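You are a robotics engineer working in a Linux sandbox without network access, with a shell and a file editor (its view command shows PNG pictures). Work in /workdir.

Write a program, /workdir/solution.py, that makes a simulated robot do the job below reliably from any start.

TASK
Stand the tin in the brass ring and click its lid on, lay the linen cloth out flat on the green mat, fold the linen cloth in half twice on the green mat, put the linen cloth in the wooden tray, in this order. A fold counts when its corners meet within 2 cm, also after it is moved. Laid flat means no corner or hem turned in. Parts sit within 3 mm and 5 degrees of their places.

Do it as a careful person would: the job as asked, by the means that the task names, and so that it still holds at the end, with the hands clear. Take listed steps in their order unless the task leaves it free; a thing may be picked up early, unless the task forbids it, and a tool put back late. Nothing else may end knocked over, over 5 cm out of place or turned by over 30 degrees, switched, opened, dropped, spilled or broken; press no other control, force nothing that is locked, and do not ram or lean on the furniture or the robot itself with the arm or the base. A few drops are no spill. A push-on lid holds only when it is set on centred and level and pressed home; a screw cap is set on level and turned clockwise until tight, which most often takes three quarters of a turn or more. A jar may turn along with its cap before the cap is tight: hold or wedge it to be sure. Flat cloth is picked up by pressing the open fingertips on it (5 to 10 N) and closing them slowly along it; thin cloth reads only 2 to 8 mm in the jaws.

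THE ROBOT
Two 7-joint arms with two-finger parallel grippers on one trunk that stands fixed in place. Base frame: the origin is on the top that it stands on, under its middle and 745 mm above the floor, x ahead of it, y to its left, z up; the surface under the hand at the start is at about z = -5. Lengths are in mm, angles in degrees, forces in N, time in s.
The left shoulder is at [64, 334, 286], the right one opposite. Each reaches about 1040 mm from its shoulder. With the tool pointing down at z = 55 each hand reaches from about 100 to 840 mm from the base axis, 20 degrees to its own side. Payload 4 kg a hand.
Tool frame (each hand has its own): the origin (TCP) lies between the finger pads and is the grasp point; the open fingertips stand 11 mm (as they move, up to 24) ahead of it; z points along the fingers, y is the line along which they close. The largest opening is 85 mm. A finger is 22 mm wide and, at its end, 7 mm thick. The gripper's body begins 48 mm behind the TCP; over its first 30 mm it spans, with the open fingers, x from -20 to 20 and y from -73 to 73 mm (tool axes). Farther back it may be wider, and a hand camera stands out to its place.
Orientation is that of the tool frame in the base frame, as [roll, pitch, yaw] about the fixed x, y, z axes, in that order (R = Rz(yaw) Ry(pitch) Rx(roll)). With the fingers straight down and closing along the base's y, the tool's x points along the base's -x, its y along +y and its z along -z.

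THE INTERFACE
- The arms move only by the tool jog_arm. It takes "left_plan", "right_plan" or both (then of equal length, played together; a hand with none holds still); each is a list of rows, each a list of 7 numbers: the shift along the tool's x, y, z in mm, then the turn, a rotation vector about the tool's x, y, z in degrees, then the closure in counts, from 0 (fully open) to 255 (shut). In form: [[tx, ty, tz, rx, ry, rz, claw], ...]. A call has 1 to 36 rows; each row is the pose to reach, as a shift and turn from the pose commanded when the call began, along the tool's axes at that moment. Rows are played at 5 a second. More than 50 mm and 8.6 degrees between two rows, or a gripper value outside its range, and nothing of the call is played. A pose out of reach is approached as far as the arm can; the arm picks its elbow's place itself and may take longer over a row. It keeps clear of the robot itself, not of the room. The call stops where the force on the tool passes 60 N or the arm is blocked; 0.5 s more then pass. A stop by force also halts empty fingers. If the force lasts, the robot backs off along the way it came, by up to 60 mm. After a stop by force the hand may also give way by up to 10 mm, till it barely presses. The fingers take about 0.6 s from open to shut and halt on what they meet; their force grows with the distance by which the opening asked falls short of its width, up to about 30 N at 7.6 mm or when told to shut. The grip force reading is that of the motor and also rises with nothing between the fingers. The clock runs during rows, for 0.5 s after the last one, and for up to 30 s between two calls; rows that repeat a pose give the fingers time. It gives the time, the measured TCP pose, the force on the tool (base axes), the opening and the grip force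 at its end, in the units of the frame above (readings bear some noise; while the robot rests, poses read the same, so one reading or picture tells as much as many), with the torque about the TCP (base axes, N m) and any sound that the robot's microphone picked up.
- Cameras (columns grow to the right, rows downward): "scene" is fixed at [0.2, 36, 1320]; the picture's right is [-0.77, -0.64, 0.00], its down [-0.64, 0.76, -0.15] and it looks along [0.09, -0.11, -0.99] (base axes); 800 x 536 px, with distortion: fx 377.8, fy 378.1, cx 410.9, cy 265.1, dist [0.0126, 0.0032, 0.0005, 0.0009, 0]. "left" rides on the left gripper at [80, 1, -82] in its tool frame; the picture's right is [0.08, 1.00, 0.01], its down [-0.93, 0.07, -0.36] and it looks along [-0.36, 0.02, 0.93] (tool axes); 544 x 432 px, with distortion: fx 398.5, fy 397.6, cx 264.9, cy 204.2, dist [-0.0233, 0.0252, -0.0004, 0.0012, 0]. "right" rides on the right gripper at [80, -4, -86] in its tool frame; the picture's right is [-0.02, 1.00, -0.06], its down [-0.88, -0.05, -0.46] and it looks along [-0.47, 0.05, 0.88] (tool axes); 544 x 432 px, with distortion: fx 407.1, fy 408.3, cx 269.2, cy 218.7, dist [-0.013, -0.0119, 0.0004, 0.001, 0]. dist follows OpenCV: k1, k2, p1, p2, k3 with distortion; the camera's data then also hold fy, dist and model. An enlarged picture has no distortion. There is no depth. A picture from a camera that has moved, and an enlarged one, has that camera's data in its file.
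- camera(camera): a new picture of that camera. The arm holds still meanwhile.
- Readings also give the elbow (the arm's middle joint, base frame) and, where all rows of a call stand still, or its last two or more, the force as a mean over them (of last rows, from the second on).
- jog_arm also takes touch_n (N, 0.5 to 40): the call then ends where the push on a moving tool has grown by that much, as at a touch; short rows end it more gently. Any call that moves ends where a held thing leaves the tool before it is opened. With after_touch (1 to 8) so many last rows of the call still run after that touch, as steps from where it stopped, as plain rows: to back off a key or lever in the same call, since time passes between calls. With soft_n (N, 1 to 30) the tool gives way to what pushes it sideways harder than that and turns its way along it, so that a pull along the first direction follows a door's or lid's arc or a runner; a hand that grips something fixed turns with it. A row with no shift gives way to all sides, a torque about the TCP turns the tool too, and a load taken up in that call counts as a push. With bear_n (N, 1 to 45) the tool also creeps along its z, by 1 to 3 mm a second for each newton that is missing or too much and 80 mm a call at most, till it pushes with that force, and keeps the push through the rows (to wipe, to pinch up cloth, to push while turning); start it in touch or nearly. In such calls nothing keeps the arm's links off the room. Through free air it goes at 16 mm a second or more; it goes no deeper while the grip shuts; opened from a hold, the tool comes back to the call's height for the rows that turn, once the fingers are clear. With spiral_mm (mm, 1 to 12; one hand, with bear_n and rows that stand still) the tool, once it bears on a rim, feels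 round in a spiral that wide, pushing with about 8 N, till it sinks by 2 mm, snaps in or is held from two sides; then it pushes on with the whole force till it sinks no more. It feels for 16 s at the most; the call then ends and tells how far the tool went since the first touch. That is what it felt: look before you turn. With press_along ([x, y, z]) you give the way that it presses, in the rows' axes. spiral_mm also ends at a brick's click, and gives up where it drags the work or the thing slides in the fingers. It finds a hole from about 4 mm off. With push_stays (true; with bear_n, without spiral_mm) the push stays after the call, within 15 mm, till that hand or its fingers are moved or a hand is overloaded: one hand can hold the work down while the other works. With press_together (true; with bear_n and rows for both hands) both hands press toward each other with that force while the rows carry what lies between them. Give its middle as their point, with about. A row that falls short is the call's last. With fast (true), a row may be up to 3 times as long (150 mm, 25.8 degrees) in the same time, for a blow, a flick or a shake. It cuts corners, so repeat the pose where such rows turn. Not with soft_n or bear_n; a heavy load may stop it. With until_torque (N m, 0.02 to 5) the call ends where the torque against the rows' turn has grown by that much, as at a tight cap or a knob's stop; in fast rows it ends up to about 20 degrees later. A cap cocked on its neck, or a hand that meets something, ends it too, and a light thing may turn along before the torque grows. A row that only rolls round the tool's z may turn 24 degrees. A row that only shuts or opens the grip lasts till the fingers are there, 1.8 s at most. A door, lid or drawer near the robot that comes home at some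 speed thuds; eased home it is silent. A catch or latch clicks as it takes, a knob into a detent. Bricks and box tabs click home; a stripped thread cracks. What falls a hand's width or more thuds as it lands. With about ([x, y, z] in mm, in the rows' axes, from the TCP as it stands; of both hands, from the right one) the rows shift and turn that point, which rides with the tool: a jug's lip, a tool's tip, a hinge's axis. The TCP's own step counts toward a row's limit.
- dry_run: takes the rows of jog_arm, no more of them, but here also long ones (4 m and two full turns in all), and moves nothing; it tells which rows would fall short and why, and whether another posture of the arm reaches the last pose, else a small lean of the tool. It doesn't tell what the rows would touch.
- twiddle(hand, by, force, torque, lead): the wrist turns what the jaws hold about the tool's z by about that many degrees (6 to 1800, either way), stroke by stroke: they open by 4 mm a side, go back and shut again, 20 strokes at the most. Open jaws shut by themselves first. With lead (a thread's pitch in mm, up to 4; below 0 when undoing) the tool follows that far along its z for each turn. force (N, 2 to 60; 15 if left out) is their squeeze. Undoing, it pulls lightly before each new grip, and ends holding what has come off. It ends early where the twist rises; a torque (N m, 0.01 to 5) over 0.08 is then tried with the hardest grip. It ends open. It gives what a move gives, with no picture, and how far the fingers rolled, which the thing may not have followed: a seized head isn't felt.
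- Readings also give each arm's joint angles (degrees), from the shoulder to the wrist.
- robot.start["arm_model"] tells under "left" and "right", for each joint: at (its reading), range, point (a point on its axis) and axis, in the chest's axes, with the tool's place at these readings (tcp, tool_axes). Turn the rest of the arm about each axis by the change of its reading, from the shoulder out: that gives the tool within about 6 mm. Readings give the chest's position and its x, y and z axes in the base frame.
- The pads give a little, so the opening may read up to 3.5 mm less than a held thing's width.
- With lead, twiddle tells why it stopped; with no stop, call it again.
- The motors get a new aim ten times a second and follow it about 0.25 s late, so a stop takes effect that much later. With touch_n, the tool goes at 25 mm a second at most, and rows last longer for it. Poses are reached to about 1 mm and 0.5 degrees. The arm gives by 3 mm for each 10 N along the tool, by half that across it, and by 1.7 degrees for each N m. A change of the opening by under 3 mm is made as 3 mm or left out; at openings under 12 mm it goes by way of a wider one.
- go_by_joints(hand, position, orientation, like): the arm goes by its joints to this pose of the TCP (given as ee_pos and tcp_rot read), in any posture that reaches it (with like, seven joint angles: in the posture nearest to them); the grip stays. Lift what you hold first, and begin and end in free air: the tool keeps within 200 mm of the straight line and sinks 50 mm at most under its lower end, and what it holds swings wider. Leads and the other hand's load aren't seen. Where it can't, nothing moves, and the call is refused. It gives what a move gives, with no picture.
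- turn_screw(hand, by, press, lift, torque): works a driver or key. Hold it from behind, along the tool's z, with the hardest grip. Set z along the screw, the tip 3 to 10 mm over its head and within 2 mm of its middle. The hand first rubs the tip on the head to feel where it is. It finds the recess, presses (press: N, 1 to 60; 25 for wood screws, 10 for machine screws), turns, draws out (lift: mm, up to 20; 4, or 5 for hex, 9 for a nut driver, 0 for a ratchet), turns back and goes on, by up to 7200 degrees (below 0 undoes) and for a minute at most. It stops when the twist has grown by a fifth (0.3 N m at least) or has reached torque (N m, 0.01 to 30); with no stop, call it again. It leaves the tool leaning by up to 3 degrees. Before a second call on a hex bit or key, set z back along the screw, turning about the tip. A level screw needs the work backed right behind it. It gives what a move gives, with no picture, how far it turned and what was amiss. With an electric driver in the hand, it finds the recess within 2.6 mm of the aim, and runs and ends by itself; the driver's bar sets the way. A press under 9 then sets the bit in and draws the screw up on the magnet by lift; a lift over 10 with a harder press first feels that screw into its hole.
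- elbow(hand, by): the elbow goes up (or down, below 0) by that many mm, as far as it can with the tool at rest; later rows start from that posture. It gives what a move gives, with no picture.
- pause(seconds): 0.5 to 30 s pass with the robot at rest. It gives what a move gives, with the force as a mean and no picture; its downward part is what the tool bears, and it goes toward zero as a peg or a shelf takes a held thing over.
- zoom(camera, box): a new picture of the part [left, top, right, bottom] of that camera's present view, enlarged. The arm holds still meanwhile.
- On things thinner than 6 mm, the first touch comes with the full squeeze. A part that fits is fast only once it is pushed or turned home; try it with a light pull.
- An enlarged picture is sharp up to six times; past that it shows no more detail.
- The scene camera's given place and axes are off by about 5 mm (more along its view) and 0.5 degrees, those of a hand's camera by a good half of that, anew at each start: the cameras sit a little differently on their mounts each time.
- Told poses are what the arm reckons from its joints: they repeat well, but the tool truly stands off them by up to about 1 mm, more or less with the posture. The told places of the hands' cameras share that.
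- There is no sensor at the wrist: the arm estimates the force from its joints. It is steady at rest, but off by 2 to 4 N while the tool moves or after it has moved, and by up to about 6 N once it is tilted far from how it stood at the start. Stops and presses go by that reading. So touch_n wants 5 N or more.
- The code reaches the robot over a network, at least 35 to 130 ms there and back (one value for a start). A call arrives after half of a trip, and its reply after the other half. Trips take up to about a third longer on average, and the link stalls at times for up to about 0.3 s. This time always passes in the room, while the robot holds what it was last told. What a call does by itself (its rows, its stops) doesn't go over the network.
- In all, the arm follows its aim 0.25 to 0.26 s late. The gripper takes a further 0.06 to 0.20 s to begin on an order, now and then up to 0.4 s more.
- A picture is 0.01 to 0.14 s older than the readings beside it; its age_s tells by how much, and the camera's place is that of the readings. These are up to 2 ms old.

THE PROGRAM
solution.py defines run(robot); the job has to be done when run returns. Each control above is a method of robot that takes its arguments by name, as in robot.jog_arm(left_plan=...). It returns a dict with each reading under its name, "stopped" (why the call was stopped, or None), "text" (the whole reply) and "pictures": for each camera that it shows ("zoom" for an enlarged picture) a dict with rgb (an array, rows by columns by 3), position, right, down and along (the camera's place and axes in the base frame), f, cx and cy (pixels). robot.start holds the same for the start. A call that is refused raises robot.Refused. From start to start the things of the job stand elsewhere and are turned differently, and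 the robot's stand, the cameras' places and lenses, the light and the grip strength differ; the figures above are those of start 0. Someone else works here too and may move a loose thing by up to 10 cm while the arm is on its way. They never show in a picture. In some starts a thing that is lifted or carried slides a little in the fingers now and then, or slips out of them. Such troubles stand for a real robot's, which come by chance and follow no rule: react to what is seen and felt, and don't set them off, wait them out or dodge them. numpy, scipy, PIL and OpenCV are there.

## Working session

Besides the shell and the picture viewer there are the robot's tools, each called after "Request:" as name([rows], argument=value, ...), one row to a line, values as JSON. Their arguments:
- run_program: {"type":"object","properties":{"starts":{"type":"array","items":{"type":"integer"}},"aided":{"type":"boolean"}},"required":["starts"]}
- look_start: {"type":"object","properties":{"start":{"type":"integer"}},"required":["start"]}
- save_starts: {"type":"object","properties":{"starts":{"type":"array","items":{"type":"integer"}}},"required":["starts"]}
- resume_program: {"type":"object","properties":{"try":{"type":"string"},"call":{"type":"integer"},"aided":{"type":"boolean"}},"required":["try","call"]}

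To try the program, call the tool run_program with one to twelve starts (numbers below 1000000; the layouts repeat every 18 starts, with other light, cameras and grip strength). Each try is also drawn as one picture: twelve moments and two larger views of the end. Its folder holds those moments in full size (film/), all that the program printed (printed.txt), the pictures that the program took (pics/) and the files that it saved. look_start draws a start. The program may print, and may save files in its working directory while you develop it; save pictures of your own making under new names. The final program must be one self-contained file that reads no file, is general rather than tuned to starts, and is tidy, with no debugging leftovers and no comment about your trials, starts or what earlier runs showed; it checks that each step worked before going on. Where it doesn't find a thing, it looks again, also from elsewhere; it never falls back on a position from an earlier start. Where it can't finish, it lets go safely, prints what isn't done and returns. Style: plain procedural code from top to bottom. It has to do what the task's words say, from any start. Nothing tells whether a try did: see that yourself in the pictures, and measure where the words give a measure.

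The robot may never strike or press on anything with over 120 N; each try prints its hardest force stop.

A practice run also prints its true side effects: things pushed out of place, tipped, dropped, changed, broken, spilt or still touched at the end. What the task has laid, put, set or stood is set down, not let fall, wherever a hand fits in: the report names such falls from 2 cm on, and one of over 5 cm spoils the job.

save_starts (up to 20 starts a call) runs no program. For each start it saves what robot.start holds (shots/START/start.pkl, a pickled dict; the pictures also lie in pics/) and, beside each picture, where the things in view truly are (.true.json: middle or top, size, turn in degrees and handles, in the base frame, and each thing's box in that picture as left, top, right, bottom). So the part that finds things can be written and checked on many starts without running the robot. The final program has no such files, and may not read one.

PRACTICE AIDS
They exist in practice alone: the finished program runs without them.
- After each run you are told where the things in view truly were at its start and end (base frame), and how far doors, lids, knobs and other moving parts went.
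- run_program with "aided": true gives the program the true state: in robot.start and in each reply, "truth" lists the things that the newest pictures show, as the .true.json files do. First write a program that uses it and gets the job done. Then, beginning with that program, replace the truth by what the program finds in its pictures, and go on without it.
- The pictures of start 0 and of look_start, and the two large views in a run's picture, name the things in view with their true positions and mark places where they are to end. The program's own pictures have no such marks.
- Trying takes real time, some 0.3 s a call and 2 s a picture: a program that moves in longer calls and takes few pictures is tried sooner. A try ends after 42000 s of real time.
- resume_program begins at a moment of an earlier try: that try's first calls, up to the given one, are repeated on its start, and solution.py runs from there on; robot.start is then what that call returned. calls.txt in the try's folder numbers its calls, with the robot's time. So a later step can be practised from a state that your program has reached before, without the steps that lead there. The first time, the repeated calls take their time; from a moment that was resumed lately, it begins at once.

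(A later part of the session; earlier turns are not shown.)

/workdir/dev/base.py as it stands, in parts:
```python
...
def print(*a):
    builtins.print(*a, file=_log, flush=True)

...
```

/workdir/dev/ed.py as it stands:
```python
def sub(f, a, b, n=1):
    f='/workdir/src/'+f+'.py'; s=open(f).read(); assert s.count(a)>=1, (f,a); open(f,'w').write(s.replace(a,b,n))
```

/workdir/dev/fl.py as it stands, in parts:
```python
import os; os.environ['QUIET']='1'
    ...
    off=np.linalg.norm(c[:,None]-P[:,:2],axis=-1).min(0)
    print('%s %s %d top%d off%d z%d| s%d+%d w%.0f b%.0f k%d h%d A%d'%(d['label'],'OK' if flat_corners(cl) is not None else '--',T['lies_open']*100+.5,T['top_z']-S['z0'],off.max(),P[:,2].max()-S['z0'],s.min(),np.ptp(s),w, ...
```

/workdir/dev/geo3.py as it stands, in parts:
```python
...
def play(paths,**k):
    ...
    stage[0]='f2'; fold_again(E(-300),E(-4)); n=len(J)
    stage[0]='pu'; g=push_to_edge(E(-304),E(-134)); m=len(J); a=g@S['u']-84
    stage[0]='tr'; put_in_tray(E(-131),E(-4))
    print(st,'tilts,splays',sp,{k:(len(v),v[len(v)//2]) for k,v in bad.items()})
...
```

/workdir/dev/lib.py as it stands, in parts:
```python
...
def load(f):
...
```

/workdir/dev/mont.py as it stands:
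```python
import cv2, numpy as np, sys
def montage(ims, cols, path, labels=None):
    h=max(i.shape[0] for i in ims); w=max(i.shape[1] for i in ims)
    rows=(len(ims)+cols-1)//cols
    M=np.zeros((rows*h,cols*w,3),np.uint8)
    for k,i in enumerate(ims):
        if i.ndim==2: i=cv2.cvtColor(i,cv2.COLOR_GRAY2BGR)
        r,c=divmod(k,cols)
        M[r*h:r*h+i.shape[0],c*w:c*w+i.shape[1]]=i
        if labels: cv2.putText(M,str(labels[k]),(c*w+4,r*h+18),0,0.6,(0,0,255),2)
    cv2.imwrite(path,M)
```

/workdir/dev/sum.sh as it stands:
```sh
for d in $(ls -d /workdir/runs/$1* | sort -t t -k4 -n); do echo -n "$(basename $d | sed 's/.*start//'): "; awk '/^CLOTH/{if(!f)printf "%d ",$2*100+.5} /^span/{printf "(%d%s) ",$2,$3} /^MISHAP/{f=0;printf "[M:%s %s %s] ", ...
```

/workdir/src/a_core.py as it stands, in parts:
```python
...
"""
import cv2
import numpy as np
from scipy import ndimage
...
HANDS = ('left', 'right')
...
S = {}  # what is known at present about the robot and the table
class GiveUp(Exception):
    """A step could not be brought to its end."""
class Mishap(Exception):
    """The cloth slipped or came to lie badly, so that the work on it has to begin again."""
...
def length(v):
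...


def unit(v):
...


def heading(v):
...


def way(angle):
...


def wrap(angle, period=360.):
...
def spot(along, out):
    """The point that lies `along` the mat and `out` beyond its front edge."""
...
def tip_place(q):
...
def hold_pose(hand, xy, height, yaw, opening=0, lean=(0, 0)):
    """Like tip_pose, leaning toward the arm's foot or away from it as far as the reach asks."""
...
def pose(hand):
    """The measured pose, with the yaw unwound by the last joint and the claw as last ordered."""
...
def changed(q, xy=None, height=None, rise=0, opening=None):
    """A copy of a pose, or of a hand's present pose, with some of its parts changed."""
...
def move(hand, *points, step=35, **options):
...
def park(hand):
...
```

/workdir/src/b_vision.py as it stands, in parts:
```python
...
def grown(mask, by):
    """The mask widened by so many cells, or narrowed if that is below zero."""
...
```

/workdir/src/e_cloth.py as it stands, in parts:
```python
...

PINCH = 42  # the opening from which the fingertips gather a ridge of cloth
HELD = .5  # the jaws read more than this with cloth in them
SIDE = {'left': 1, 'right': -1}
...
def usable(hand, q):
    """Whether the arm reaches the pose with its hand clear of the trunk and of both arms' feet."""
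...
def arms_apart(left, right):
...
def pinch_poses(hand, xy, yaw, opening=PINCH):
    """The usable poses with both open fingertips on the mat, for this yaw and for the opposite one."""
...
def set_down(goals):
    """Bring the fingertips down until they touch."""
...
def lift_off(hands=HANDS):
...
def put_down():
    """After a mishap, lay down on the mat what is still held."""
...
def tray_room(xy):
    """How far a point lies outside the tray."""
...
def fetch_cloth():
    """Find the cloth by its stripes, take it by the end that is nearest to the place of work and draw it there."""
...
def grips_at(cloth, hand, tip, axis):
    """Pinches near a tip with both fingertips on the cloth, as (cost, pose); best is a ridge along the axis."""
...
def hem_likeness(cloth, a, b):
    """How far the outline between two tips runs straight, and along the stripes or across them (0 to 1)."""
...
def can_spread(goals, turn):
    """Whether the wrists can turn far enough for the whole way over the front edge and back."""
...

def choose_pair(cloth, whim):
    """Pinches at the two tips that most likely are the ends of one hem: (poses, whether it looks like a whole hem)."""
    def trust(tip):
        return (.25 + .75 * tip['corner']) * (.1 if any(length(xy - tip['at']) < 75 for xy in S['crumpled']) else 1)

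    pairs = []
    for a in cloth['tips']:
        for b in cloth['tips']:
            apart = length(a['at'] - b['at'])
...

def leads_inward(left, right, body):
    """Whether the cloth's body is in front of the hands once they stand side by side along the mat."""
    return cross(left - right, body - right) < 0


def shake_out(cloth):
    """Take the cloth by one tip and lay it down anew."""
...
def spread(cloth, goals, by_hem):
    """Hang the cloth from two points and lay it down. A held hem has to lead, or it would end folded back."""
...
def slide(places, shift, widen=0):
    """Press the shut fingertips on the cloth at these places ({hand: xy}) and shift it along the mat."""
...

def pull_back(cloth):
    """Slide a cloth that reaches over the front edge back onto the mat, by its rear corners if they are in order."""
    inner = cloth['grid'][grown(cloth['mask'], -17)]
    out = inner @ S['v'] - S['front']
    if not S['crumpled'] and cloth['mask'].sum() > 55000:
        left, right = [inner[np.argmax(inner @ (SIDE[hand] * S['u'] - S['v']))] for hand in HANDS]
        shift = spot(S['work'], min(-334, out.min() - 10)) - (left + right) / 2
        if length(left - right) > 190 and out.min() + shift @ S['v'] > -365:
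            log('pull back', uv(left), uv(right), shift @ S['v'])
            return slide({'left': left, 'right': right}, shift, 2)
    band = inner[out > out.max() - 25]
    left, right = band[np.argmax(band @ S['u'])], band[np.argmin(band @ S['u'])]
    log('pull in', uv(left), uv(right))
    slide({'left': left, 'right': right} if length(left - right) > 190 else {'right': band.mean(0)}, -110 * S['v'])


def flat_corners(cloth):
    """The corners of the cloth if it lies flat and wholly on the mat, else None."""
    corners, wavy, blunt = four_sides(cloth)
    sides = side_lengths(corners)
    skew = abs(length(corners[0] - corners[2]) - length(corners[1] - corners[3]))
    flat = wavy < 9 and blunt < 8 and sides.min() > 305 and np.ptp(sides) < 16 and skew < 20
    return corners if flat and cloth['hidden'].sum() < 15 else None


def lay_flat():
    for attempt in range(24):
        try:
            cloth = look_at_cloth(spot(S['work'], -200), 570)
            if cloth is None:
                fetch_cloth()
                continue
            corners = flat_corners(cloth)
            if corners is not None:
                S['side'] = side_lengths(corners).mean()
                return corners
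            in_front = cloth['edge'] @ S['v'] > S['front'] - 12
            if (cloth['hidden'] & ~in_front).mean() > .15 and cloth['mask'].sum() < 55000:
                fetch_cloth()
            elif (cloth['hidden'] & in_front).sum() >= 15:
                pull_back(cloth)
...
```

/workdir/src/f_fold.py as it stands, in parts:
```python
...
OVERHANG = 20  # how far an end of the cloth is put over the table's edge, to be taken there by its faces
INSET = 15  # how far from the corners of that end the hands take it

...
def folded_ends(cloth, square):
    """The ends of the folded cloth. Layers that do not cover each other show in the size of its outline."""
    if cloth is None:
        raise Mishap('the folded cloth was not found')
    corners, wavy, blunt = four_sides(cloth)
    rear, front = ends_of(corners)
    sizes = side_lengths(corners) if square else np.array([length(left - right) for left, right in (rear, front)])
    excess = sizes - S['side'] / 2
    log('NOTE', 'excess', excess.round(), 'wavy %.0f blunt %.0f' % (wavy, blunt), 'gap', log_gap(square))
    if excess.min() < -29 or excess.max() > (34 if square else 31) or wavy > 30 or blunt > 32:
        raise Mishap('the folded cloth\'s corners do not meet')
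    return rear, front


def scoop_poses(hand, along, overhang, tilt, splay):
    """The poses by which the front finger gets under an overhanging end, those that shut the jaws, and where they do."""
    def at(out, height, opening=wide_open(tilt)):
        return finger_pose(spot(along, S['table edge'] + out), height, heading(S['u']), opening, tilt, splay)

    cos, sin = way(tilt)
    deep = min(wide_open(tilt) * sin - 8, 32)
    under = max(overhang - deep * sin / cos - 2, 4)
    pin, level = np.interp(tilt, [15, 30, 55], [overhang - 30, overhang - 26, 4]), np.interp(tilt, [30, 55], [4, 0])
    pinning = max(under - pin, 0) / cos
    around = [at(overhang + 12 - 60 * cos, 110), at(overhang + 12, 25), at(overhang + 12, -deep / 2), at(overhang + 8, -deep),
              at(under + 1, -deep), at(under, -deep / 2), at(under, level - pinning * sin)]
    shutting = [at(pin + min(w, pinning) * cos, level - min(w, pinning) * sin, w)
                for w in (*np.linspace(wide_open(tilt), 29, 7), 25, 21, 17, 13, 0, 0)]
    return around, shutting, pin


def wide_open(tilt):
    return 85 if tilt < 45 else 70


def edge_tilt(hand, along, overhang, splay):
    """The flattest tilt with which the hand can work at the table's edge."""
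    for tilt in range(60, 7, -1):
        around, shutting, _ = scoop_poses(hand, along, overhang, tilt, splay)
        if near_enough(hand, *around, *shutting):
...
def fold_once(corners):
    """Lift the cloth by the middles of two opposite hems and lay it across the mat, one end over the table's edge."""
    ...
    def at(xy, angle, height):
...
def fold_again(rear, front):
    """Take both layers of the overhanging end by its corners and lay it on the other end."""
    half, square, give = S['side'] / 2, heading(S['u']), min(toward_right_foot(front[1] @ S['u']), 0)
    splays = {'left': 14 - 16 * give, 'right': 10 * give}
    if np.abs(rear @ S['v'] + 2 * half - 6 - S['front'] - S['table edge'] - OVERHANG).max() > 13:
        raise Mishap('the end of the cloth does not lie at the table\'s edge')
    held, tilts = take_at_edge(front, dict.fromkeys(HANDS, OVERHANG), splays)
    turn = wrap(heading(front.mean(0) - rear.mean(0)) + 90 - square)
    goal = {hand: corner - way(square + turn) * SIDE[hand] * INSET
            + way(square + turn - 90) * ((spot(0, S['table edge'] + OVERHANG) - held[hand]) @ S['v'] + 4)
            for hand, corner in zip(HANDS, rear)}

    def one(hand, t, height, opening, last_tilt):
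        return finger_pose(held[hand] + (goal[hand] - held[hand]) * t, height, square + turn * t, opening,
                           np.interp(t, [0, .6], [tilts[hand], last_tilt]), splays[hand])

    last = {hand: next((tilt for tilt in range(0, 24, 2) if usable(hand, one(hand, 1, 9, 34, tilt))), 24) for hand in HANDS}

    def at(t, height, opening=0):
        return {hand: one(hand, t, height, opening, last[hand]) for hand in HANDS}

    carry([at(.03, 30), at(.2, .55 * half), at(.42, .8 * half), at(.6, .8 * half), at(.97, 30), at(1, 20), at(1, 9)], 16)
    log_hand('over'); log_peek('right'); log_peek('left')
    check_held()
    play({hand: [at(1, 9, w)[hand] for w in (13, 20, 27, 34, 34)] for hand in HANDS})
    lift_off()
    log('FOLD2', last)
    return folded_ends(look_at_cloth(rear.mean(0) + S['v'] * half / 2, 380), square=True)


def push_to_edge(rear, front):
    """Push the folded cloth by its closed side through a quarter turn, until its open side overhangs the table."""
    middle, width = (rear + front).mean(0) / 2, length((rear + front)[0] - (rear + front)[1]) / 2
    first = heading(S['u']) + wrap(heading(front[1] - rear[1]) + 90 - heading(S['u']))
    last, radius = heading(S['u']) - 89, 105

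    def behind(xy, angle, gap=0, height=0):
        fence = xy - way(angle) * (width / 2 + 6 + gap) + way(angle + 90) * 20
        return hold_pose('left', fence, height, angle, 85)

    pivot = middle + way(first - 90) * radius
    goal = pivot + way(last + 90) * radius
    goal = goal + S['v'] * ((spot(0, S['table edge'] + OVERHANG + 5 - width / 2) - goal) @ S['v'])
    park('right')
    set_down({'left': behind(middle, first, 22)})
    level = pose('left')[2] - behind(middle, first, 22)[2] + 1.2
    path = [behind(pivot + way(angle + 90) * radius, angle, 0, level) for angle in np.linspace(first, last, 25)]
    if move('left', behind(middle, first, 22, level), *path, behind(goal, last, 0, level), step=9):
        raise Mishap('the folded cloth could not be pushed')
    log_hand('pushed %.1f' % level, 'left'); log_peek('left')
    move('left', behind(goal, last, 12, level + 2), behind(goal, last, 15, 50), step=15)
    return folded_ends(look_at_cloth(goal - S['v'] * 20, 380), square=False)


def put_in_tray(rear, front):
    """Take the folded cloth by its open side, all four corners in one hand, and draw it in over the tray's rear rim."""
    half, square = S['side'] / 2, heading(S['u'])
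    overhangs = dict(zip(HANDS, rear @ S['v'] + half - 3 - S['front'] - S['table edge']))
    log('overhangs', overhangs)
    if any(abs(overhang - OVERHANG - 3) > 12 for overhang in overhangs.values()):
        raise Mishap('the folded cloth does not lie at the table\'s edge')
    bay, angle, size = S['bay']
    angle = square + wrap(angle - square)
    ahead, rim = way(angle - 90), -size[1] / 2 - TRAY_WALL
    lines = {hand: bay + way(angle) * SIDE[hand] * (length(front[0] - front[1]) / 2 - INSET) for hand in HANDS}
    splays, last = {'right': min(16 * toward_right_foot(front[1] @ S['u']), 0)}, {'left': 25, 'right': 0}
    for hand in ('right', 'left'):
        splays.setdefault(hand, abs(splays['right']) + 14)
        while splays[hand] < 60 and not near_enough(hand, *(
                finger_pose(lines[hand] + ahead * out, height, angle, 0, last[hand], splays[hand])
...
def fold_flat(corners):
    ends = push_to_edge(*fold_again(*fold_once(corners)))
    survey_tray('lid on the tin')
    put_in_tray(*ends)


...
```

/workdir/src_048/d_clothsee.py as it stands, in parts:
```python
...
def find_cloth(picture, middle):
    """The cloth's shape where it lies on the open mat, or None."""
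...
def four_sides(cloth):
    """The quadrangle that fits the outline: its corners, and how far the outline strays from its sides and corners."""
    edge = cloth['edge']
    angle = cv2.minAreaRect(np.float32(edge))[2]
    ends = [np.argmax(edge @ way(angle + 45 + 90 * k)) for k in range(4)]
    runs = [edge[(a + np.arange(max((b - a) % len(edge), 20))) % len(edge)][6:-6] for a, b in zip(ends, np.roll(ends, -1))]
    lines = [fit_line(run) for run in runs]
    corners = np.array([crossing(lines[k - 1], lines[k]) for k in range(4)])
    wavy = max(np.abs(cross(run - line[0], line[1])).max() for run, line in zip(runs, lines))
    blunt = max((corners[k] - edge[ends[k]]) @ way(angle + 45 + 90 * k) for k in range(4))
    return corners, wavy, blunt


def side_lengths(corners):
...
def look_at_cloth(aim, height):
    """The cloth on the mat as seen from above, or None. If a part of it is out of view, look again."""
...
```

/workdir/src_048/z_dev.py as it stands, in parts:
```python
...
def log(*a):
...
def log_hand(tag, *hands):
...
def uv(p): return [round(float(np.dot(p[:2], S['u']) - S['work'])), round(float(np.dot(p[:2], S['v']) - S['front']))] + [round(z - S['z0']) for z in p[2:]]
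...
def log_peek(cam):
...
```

View /workdir/out/m1.png

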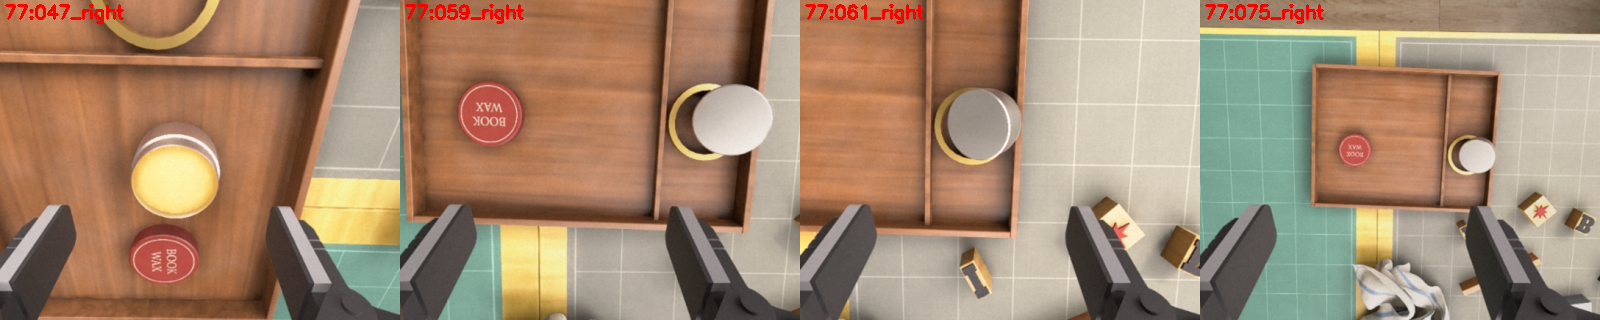

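```bash
cd /workdir/dev; python3 - <<'E'
from ed import sub
def between(f,a,b,new):
    f='/workdir/src/'+f+'.py'; s=open(f).read(); i=s.index(a); j=s.index(b,i) if b else len(s); open(f,'w').write(s[:i]+new+s[j:])
open('ed.py','a').write('''
def between(f,a,b,new):
    f='/workdir/src/'+f+'.py'; s=open(f).read(); i=s.index(a); j=s.index(b,i) if b else len(s); open(f,'w').write(s[:i]+new+s[j:])
''')
sub('d_clothsee', "blunt = max((corners[k] - edge[ends[k]]) @ way(angle + 45 + 90 * k) for k in range(4))", "blunt = ((corners - edge[ends]) * way(angle + 45 + 90 * np.arange(4))).sum(1)")
sub('d_clothsee', "strays from its sides and corners.", "strays from its sides and each corner.")
sub('z_dev', "% (wavy, blunt)", "% (wavy, blunt.max())")
between('e_cloth','def choose_pair','def leads_inward','''def choose_pair(cloth, tried):
    """Pinches at the two tips that most likely are the ends of one hem, on another side than those tried in vain.

    Returns the poses, whether it looks like a whole hem, and the side of the cloth as a heading.
    """
    def trust(tip):
        crumpled = any(length(xy - tip['at']) < 75 for xy in S['crumpled'])
        return 0 if crumpled else np.interp(tip['corner'], [0, .15, 1], [.1, .8, 1])

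    pairs = []
    for a, b in permutations(cloth['tips'], 2):
        apart = length(a['at'] - b['at'])
        if apart > 190:
            hem, inward = hem_likeness(cloth, a, b), leads_inward(a['at'], b['at'], cloth['middle'])
            side = heading(a['at'] - b['at']) + (-90 if inward else 90)
            whole = hem > .5 and 295 < apart < 365 and cloth['mask'].sum() > 55000
            score = (1.2 * np.interp(hem, [.25, .55], [0, 1]) * np.interp(apart, [275, 300, 350, 375], [0, 1, 1, 0])
                     + np.interp(apart, [170, 320, 340, 460], [0, .3, .3, -1]) + .4 * hem + .8 * (trust(a) + trust(b))
                     + .2 * inward + whole * (.3 * inward + min(apart - 295, 28) / 30)
                     - 1.5 * sum(abs(wrap(side - other)) < 45 for other in tried) + S['dice'].normal() * .05)
            pairs.append((score, whole, side, a, b))
    best = (-99, None, False, 0)
    for score, whole, side, a, b in sorted(pairs, key=lambda entry: -entry[0]):
        axis = heading(a['at'] - b['at'])
        turn = wrap(heading(S['u']) - axis)
        if score - .4 < best[0] or abs(turn) > 135:
            continue
        for (left_cost, left), (right_cost, right) in product(grips_at(cloth, 'left', a, axis), grips_at(cloth, 'right', b, axis)):
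            goals = {'left': left, 'right': right}
            twist = abs(left[3] + turn - 135) + abs(right[3] + turn - 190)
            total = score - left_cost - right_cost - abs(turn) / 500 - twist / 3000
            if total > best[0] and can_spread(goals, turn) and arms_apart(left, right):
                best = total, goals, whole and max(abs(wrap(q[3] - axis, 180)) for q in (left, right)) < 5, side
                log_pair = (round(score, 2), round(total, 2), uv(a['at']), uv(b['at']), a['corner'], b['corner'], turn, wrap(left[3] - axis, 180), wrap(right[3] - axis, 180))
    if best[1]: log('pair', *log_pair)  # dev
    return best[1:]


''')
sub('a_core','import cv2\n','from itertools import permutations, product\n\nimport cv2\n')
between('e_cloth','def pull_back',None,'''def pull_back(cloth):
    """Slide a spread cloth that reaches over the front edge back by its rear corners. False if they are not in order."""
    inner = cloth['grid'][grown(cloth['mask'], -17)]
    if S['crumpled'] or cloth['mask'].sum() < 55000:
        return False
    rear = (inner @ S['v']).min() - S['front']
    left, right = [inner[np.argmax(inner @ (SIDE[hand] * S['u'] - S['v']))] for hand in HANDS]
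    shift = spot(S['work'], min(-336, rear - 10)) - (left + right) / 2
    if length(left - right) < 190 or rear + shift @ S['v'] < -365:
        return False
    log('pull back', uv(left), uv(right), shift @ S['v'])
    slide({'left': left, 'right': right}, shift, 2)
    return True


def pull_in(cloth):
    """Draw what hangs over the front edge up onto the mat."""
    inner = cloth['grid'][grown(cloth['mask'], -7)]
    band = inner[inner @ S['v'] > (inner @ S['v']).max() - 40]
    left, right = (band[band @ S['u'] * side > (band @ S['u'] * side).max() - 25].mean(0) for side in (1, -1))
    log('pull in', uv(left), uv(right))
    slide({'left': left, 'right': right} if length(left - right) > 190 else {'right': band.mean(0)}, -110 * S['v'])


def stroke_out(corner, middle):
    """Hold the cloth down in its middle and stroke a kinked corner outward. False if the hands cannot get there."""
    outward = unit(corner - middle)
    stroking, holding = HANDS if outward @ S['u'] > 0 else HANDS[::-1]
    for end, hold in product(pinch_poses(stroking, corner + outward * 16, heading(outward) + 90, 0),
                             pinch_poses(holding, middle, heading(S['u']), 0)):
        goals = {stroking: changed(end, end[:2] - outward * 68), holding: hold}
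        if usable(stroking, goals[stroking]) and arms_apart(goals['left'], goals['right']) and tray_room(tip_place(end)) > 15:
            log('stroke', uv(corner))
            set_down(goals)
            play({holding: [changed(holding, rise=-12)],
                  stroking: [changed(stroking, pose(stroking)[:2] + outward * max(d, 0), rise=-1.5) for d in range(-8, 69, 4)]})
            lift_off()
            return True
    return False


def flat_corners(cloth, patience):
    """The corners of the cloth if it lies flat and wholly on the mat, else None.

    Waves that stay however often the cloth is spread are put up with as the patience (1 to 0) runs out.
    """
    corners, wavy, blunt = four_sides(cloth)
    sides = side_lengths(corners)
    skew = abs(length(corners[0] - corners[2]) - length(corners[1] - corners[3]))
    faults = np.array([wavy, blunt.max(), np.ptp(sides), skew, CLOTH_SIDE - sides.mean()])
    flat = (faults < np.array([13, 11, 28, 32, 20]) - patience * np.array([4, 3, 7, 8, 13])).all()
    return corners if flat and cloth['hidden'].sum() < 15 else None


def lay_flat():
    """Spread the cloth again and again, from other sides when that gains nothing, until it lies flat."""
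    widest, tried, nearly_flat, kinked = 0, [], 0, 0
    for _ in range(45):
        try:
            cloth = look_at_cloth(spot(S['work'], -200), 570)
            if cloth is None:
                fetch_cloth()
                continue
            corners = flat_corners(cloth, max(1 - nearly_flat / 12, 0))
            if corners is not None:
                S['side'] = side_lengths(corners).mean()
                return corners
            area, (corners, _, blunt) = cloth['mask'].sum(), four_sides(cloth)
            in_front = cloth['edge'] @ S['v'] > S['front'] - 12
            overhanging = (cloth['hidden'] & in_front).sum()
            if (cloth['hidden'] & ~in_front).mean() > .15 and area < 55000:
                fetch_cloth()
                continue
            if overhanging >= 15 and pull_back(cloth):
                continue
            if overhanging > 110:
                pull_in(cloth)
                continue
            if area > widest + 4000:
                widest, tried = area, []
            if area > 104000:
                nearly_flat += 1
                kinked = kinked + 1 if 9.5 < blunt.max() < 24 else 0
                if kinked > 1 and stroke_out(corners[blunt.argmax()], cloth['middle']):
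                    kinked, tried = 0, []
                    continue
            goals, by_hem, side = choose_pair(cloth, tried)
            if goals and len(tried) < (12 if widest > 104000 else 4):
                tried.append(side)
                spread(cloth, goals, by_hem)
            else:
                widest, tried = 0, []
                shake_out(cloth)
        except Mishap as mishap:
            log('MISHAP', mishap)
            put_down()
    raise GiveUp('the cloth would not lie flat')


''')
sub('e_cloth',"PINCH = 42","CLOTH_SIDE = 338\nPINCH = 42")
# folds
sub('f_fold',"INSET = 15 ","INSET = 21 ")
sub('f_fold',"% (wavy, blunt)","% (wavy, blunt.max())")
sub('f_fold',"or blunt > 32","or blunt.max() > 32")
between('f_fold',"    cos, sin = way(tilt)","def wide_open",'''    cos, sin = way(tilt)
    deep = min(wide_open(tilt) * sin - 7, 32)
    if tilt < 38:  # the rear finger is on the cloth and has to stand still, so the front one comes in as the jaws close
        travel = min((13 + deep * sin / cos) * cos ** 2, overhang + 6)
        closed = travel / cos
    else:
        travel, closed = overhang + 6, 0
    under, gap = overhang + 10 - travel, wide_open(tilt) - closed
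    pin = np.interp(tilt, [15, 30, 55], [overhang - 30, overhang - 26, 4])
    level = np.interp(tilt, [30, 55], [4 + 11 * abs(way(splay)[1]), 0])
    pinning = max(under - pin, 0) / cos
    around = ([at(overhang + 12 - 60 * cos, 110), at(overhang + 11, 25)]
              + [at(under + travel * (1 - t), t * closed * sin - deep, gap + closed * (1 - t)) for t in np.linspace(0, 1, 5)]
              + [at(under, level - pinning * sin, gap)])
    shutting = [at(pin + min(w, pinning) * cos, level - min(w, pinning) * sin, w)
                for w in (*np.linspace(gap, 29, 6), 25, 21, 17, 13, 0, 0)]
    return around, shutting, pin


''')
sub('f_fold',"""    goal = {hand: corner - way(square + turn) * SIDE[hand] * INSET
            + way(square + turn - 90) * ((spot(0, S['table edge'] + OVERHANG) - held[hand]) @ S['v'] + 4)""",
"""    goal = {hand: corner + way(square + turn) * (2 - SIDE[hand] * INSET)
            + way(square + turn - 90) * ((spot(0, S['table edge'] + OVERHANG) - held[hand]) @ S['v'] + 14)""")
between('f_fold',"def push_to_edge","    bay, angle, size = S['bay']",'''def push(path):
    """Push with the left hand's open jaws as a fence on the mat, along a path of (xy, heading)."""
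    def fence(xy, angle, back=0, height=0):
        return hold_pose('left', xy - way(angle) * (7 + back), height, angle, 85)

    park('right')
    set_down({'left': fence(*path[0], 21)})
    level = pose('left')[2] - fence(*path[0], 21)[2] - 2
    if move('left', fence(*path[0], 21, level), *(fence(*point, 0, level) for point in path), step=9):
        raise Mishap('the folded cloth could not be pushed')
    log_hand('pushed %.1f' % level, 'left'); log_peek('left')
    move('left', fence(*path[-1], 0, level + 5), fence(*path[-1], 14, level + 7), fence(*path[-1], 16, 50), step=15)


def push_to_edge(rear, front):
    """Push the folded cloth by its closed side through a quarter turn, until its open side overhangs the table.

    Returns the corners at the mat's edge and how far the cloth overhangs at each.
    """
    middle, widths = (rear + front).mean(0) / 2, np.array([length(left - right) for left, right in (rear, front)])
    first, last = heading(S['u']) + wrap(heading(front[1] - rear[1]) + 90 - heading(S['u'])), heading(S['u']) - 90
    pivot, line = middle + way(first - 90) * 105, S['table edge'] + OVERHANG + 5 - widths.mean()
    path = [(pivot + way(angle + 90) * 125 - way(angle) * widths.mean() / 2, angle) for angle in np.linspace(first, last, 25)]
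    for _ in range(3):
        goal = spot(path[-1][0] @ S['u'], line)
        push(path + [(goal, last)])
        rear, front = folded_ends(look_at_cloth(goal + S['v'] * 65 - S['u'] * 15, 380), square=False)
        overhangs = rear @ S['v'] + widths - 3 - S['front'] - S['table edge']
        log('overhangs', dict(zip(HANDS, overhangs)))
        if overhangs.max() > OVERHANG + 16:
            break
        if overhangs.min() > OVERHANG - 5:
            return front, dict(zip(HANDS, overhangs))
        path = [(spot((rear + front).mean(0) / 2 @ S['u'], (rear @ S['v']).min() - S['front']), last)]
    raise Mishap('the folded cloth does not lie at the table\\'s edge')


def put_in_tray(front, overhangs):
    """Take the folded cloth by its open side, all four corners in one hand, and draw it in over the tray's rear rim."""
    half, square = S['side'] / 2, heading(S['u'])
''')
sub('f_fold',"    ends = push_to_edge(*fold_again(*fold_once(corners)))","    front, overhangs = push_to_edge(*fold_again(*fold_once(corners)))")
sub('f_fold',"put_in_tray(*ends)","put_in_tray(front, overhangs)")
s=open('geo3.py').read()
s=s.replace("g=push_to_edge(E(-304),E(-134)); m=len(J); a=g@S['u']-84","r,f=E(-304),E(-134); a+=105; lib.folded_ends=lambda xy,square:(E(-131),E(-4)); g=push_to_edge(r,f); m=len(J); lib.folded_ends=lambda xy,square:xy").replace("put_in_tray(E(-131),E(-4))","put_in_tray(*g)")
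open('geo3.py','w').write(s)
s=open('sum.sh').read().replace('/^pull in/','/^stroke/{printf "STROKE "} /^pull in/'); open('sum.sh','w').write(s)
E
python3 geo3.py | cut -c1-200; sed -i 's/flat_corners(cl)/flat_corners(cl,1)/; s/,w,b,sk/,w,b.max(),sk/' fl.py; python3 - <<'E'
import os; os.environ['QUIET']='1'
from lib import *
for f in ('049_start74/snap57','049_start74/snap58','045_start53/snap26','049_start80/snap42','049_start78/snap25','049_start78/snap28','049_start74/snap40'):
    d=load('/workdir/runs/'+f+'.pkl'); cl=find_cloth(d['pic'],spot(S['work'],-175)); tried=[]; o=[]
    for k in range(3):
        g,w,s=choose_pair(cl,tried); tried.append(s); o.append((uv(tip_place(g['left'])),uv(tip_place(g['right'])),bool(w)) if g else None)
    print(f,o)
E
```

```text
0 tilts,splays [([60, 25], [14, 0]), ([60, 27], [14, 0])] {}
1 tilts,splays [([60, 30], [14, 0]), ([60, 30], [14, 0])] {}
2 tilts,splays [([60, 27], [14, 0]), ([60, 28], [19, 0])] {}
3 tilts,splays [([60, 14], [14, 0]), ([60, 14], [17, 3])] {('f1', 'l'): (2, ([154, -172, -13], [137, 0, 8, -18])), ('pu', 'l'): (10, ([148, -155, -23], [136, 0, 6, 76]))}
4 tilts,splays [([60, 33], [14, 0]), ([60, 34], [31, 0])] {}
5 tilts,splays [([60, 39], [14, 0]), ([60, 40], [30, 0])] {}
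6 tilts,splays [([60, 20], [14, 0]), ([60, 20], [27, 13])] {}
7 tilts,splays [([60, 35], [14, 0]), ([60, 35], [14, 0])] {}
8 tilts,splays [([60, 42], [14, 0]), ([60, 42], [23, 0])] {}
9 tilts,splays [([60, 34], [14, 0]), ([60, 34], [26, 0])] {}
10 tilts,splays [([60, 45], [14, 0]), ([60, 44], [14, 0])] {}
11 tilts,splays [([60, 34], [14, 0]), ([60, 35], [21, 0])] {}
12 tilts,splays [([60, 44], [14, 0]), ([60, 44], [20, 0])] {}
13 tilts,splays [([60, 43], [14, 0]), ([60, 43], [22, 0])] {}
14 tilts,splays [([60, 38], [14, 0]), ([60, 39], [33, 0])] {}
15 tilts,splays [([60, 22], [14, 0]), ([60, 23], [14, 0])] {}
16 tilts,splays [([60, 37], [14, 0]), ([60, 38], [52, 0])] {}
17 tilts,splays [([35, 16], [25, -7]), ([55, 15], [44, -16])] {}
049_start74/snap57 [([64, -53], [58, -334], True), ([-116, -45], [-82, -312], True), ([64, -53], [58, -334], True)]
049_start74/snap58 [([104, -75], [-89, -82], False), ([-72, -65], [-86, -301], False), ([88, -72], [-70, -302], False)]
045_start53/snap26 [([112, -79], [-112, -76], False), ([95, -61], [90, -302], False), ([64, -288], [-92, -73], False)]
049_start80/snap42 [([165, -310], [-135, -285], True), ([160, -97], [-137, -118], True), ([165, -310], [-135, -285], True)]
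049_start78/snap25 [([200, -137], [-98, -140], False), ([201, -139], [-103, -137], False), ([200, -137], [-98, -140], False)]
049_start78/snap28 [([93, -294], [-140, -305], False), ([70, -112], [-139, -307], False), ([59, -110], [95, -308], False)]
049_start74/snap40 [([150, -318], [-148, -316], True), ([153, -34], [133, -335], True), ([165, -53], [-132, -63], True)]
```

```bash
cd /workdir; wc -l src/*.py; cat src/a_core.py
```

```text
  269 src/a_core.py
  262 src/b_vision.py
  259 src/c_tin.py
  149 src/d_clothsee.py
  436 src/e_cloth.py
  265 src/f_fold.py
   23 src/y_run.py
   69 src/z_dev.py
 1732 total
"""Stand the tin in the ring and click its lid on, spread the cloth, fold it twice and lay it in the tray.

A pose is an array [x, y, z, yaw, lean x, lean y, claw] in the base frame. The lean is the way and the
angle by which the fingers point off the vertical; the jaws close across the direction of the yaw.
On the table, `u` runs along the mat away from the tray and `v` across it toward its free front edge.
"""
from itertools import permutations, product

import cv2
import numpy as np
from scipy import ndimage
from scipy.optimize import least_squares
from scipy.spatial.transform import Rotation

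HANDS = ('left', 'right')
FOOT = {'left': np.array([60., 330.]), 'right': np.array([60., -330.])}
SHOULDER_Z, UPPER_ARM, FOREARM, WRIST_TO_TCP = 286., 421., 314.5, 309.5

S = {}  # what is known at present about the robot and the table


class GiveUp(Exception):
    """A step could not be brought to its end."""


class Mishap(Exception):
    """The cloth slipped or came to lie badly, so that the work on it has to begin again."""


# ---------------------------------------------------------------- geometry

def length(v):
    return float(np.linalg.norm(v))


def unit(v):
    return np.asarray(v, float) / (length(v) + 1e-12)


def heading(v):
    return float(np.degrees(np.arctan2(v[1], v[0])))


def way(angle):
    return np.stack([np.cos(np.radians(angle)), np.sin(np.radians(angle))], -1)


def wrap(angle, period=360.):
    return (angle + period / 2) % period - period / 2


def cross(a, b):
    return a[..., 0] * b[..., 1] - a[..., 1] * b[..., 0]


def lifted(xy, z):
    xy = np.asarray(xy, float)
    return np.concatenate([xy, np.full(xy.shape[:-1] + (1,), z)], -1)


def spot(along, out):
    """The point that lies `along` the mat and `out` beyond its front edge."""
    return S['u'] * along + S['v'] * (S['front'] + out)


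def tool_axes(q):
    turn = Rotation.from_rotvec([q[5], -q[4], 0], degrees=True) * Rotation.from_euler('z', q[3], degrees=True)
    return turn.as_matrix() @ np.diag([-1., 1., -1.])


def yaw_and_lean(axes):
    z = axes[:, 2]
    lean = unit(z[:2]) * np.degrees(np.arctan2(length(z[:2]), -z[2]))
    upright = Rotation.from_rotvec([lean[1], -lean[0], 0], degrees=True).as_matrix().T @ axes
    return heading(-upright[:, 0]), lean


def claw(opening):
    return float(np.clip((85 - opening) * 3, 0, 255))


def tip_ahead(opening):
    """How far the fingertips stand ahead of the TCP."""
    return float(np.interp(opening, [0, 20, 35, 50, 70, 85], [23.9, 23.7, 22.6, 20.6, 16.3, 11]))


def tip_pose(xy, height, yaw, opening, lean=(0, 0)):
    """The pose with the fingertips round xy and their lowest edge at this height over the mat."""
    q = np.array([0, 0, 0, yaw, *lean, claw(opening)], float)
    axes = tool_axes(q)
    z = S['z0'] + height + 11 * abs(axes[2, 0]) + (opening / 2 + 7) * abs(axes[2, 1])
    q[:3] = lifted(xy, z) - axes[:, 2] * tip_ahead(opening)
    return q


def tip_place(q):
    return (q[:3] + tool_axes(q)[:, 2] * tip_ahead(85 - q[6] / 3))[:2]


def wrist(q):
    return q[:3] - WRIST_TO_TCP * tool_axes(q)[:, 2]


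def middle_yaw(hand, xy):
    """The yaw at which the last joint is in the middle of its range."""
    return heading(np.asarray(xy[:2]) - FOOT[hand]) + 180


def posture(hand, q):
    """The joint angles for a pose with the elbow straight up, or None if it is out of reach."""
    w = wrist(q) - lifted(FOOT[hand], SHOULDER_Z)
    a, b, d = UPPER_ARM, FOREARM, length(w)
    if not a - b < d < a + b:
        return None
    elbow = 180 - np.degrees(np.arccos((a * a + b * b - d * d) / (2 * a * b)))
    shoulder = np.degrees(np.arctan2(length(w[:2]), w[2]) - np.arccos((a * a + d * d - b * b) / (2 * a * d)))
    forearm = Rotation.from_euler('ZY', [heading(w), shoulder + elbow], degrees=True)
    rest = forearm.inv() * Rotation.from_matrix(tool_axes(q) @ np.diag([-1, -1, 1]))
    j5, j6, j7 = rest.as_euler('ZYZ', degrees=True)
    side = -1 if hand == 'left' else 1
    return np.array([side * heading(w), shoulder, 0, elbow, -side * j5, j6, -side * j7])


def in_reach(hand, q):
    j = posture(hand, q)
    return (j is not None and j[1] > -20 and 18 < j[3] < 142 and 8 < j[5] < 113 and abs(j[4]) < 150
            and abs(j[6]) < 168 and abs(q[3] - middle_yaw(hand, wrist(q))) < 185)


def hold_pose(hand, xy, height, yaw, opening=0, lean=(0, 0)):
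    """Like tip_pose, leaning toward the arm's foot or away from it as far as the reach asks."""
    outward = unit(xy - FOOT[hand])
    for slant in sorted(range(-25, 41), key=abs):
        q = tip_pose(xy, height, yaw, opening, lean + outward * slant)
        joints = posture(hand, q)
        if joints is not None and 24 < joints[3] < 140 and joints[5] < 111:
            break
    return q


def raised(hand, q, height=115):
    """A pose within reach that has the fingertips straight above those of q."""
    return hold_pose(hand, tip_place(q), height, q[3], 85 - q[6] / 3, q[4:6])


# ---------------------------------------------------------------- moving the arms

def pose(hand):
    """The measured pose, with the yaw unwound by the last joint and the claw as last ordered."""
    reply = S['reply']
    place = np.array(reply[hand + '_ee_pos'], float)
    axes = Rotation.from_euler('xyz', reply[hand + '_tcp_rot'], degrees=True).as_matrix()
    yaw, lean = yaw_and_lean(axes)
    joints = reply[hand + '_joint angles']
    wound = (joints[6] + wrap(joints[4]) * np.cos(np.radians(joints[5]))) * (1 if hand == 'left' else -1)
    guess = middle_yaw(hand, place - WRIST_TO_TCP * axes[:, 2]) - wound
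    return np.array([*place, guess + wrap(yaw - guess), *lean, S['claw'][hand]])


def opening(hand):
    return S['reply'][hand + '_width']


def changed(q, xy=None, height=None, rise=0, opening=None):
    """A copy of a pose, or of a hand's present pose, with some of its parts changed."""
    q = pose(q) if isinstance(q, str) else q.copy()
    if xy is not None:
        q[:2] = xy
    if height is not None:
        q[2] = S['z0'] + height
    if opening is not None:
        q[6] = claw(opening)
    q[2] += rise
    return q


def play(paths, **options):
    """Play a list of poses for one hand or both, a pose a row. Returns why it stopped early, or None."""
    count = max(map(len, paths.values()))
    begin = {hand: changed(hand, rise=-S['pressed'][hand]) for hand in paths}
    for first in range(0, count, 36):
        plans = {}
        for hand, path in paths.items():
            part = [path[min(k, len(path) - 1)] for k in range(first, min(count, first + 36))]
            back = tool_axes(begin[hand]).T
            plans[hand + '_plan'] = [
                np.r_[back @ (q - begin[hand])[:3],
                      Rotation.from_matrix(back @ tool_axes(q)).as_rotvec(degrees=True),
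                      np.clip(q[6], 0, 255)].tolist() for q in part]
            begin[hand] = part[-1]
            S['claw'][hand] = part[-1][6]
        S['reply'] = S['robot'].jog_arm(**plans, **options)
        log_reply()
        stopped = S['reply']['stopped']
        S['heard'] += str(S['reply'].get('heard', ''))
        for hand in paths:
            short = pose(hand)[2] - begin[hand][2]
            S['pressed'][hand] = short if .4 < short < 15 and not stopped and 'bear_n' not in options else 0
        if stopped:
            return stopped
    return None


def in_step(targets, step, turn):
    """Rows through the way points, such that the hands pass their way points together."""
    now = {hand: changed(hand, rise=-S['pressed'][hand]) for hand in targets[0]}
    paths = {hand: [] for hand in now}
    for target in targets:
        shifts = {hand: target[hand] - now[hand] for hand in now}
        rows = max(max(length(d[:3]) / step, (abs(d[3]) + length(d[4:6])) / turn) for d in shifts.values())
        rows = int(rows) + 1
        for hand in now:
            paths[hand] += [now[hand] + shifts[hand] * (k + 1) / rows for k in range(rows)]
        now = target
    return paths


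def move(hand, *points, step=35, **options):
    return play(in_step([{hand: q} for q in points], step, 7), **options)


def carry(targets, step=30):
    """Move through way points ({hand: pose} each) with rounded corners and gentle starts and stops."""
    paths = in_step(targets, step, 7)
    for hand, path in paths.items():
        padded = np.array([changed(hand, rise=-S['pressed'][hand])] * 4 + path + [path[-1]] * 4)
        paths[hand] = [padded[k:k + 5].mean(0) for k in range(len(padded) - 4)]
    if play(paths):
        raise Mishap('a move with the cloth was stopped')


def rise(hand):
    for _ in range(2):
        if pose(hand)[2] < S['z0'] + 115:
            move(hand, raised(hand, pose(hand)))


def jump(hand, q):
    """Take an empty hand through free air to a pose, in the arm's standard posture."""
    joints = posture(hand, q)
    if joints is None:
        raise GiveUp('a pose is out of the %s arm\'s reach' % hand)
    if abs(joints[4]) > 100:
        joints[4:] = wrap(joints[4] + 180), -joints[5], wrap(joints[6] + 180)
    rise(hand)
    angles = Rotation.from_matrix(tool_axes(q)).as_euler('xyz', degrees=True)
    try:
        S['reply'] = S['robot'].go_by_joints(hand=hand, position=q[:3].tolist(), orientation=angles.tolist(),
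                                             like=joints.tolist())
        log_reply()
    except S['robot'].Refused:
        log('   refused', hand, q.round(), sys.exc_info()[1])
        move(hand, q)
    if abs(S['claw'][hand] - q[6]) > 1:
        play({hand: [np.r_[pose(hand)[:6], q[6]]]})


def touch_down(hand, q, beyond=8, force=5):
    """Go down onto the pose, and a little beyond it, until something is felt."""
    return move(hand, changed(q, rise=-beyond), step=2, touch_n=force) is not None


def park(hand):
    xy = np.array([450., 400.]) if hand == 'left' else FOOT[hand] + way(heading(-S['u']) + 25) * 470
    middle = middle_yaw(hand, xy)
    if length(pose(hand)[:2] - xy) > 30:
        jump(hand, np.array([*xy, 230, np.clip(pose(hand)[3], middle - 90, middle + 90), 0, 0, 0]))
```

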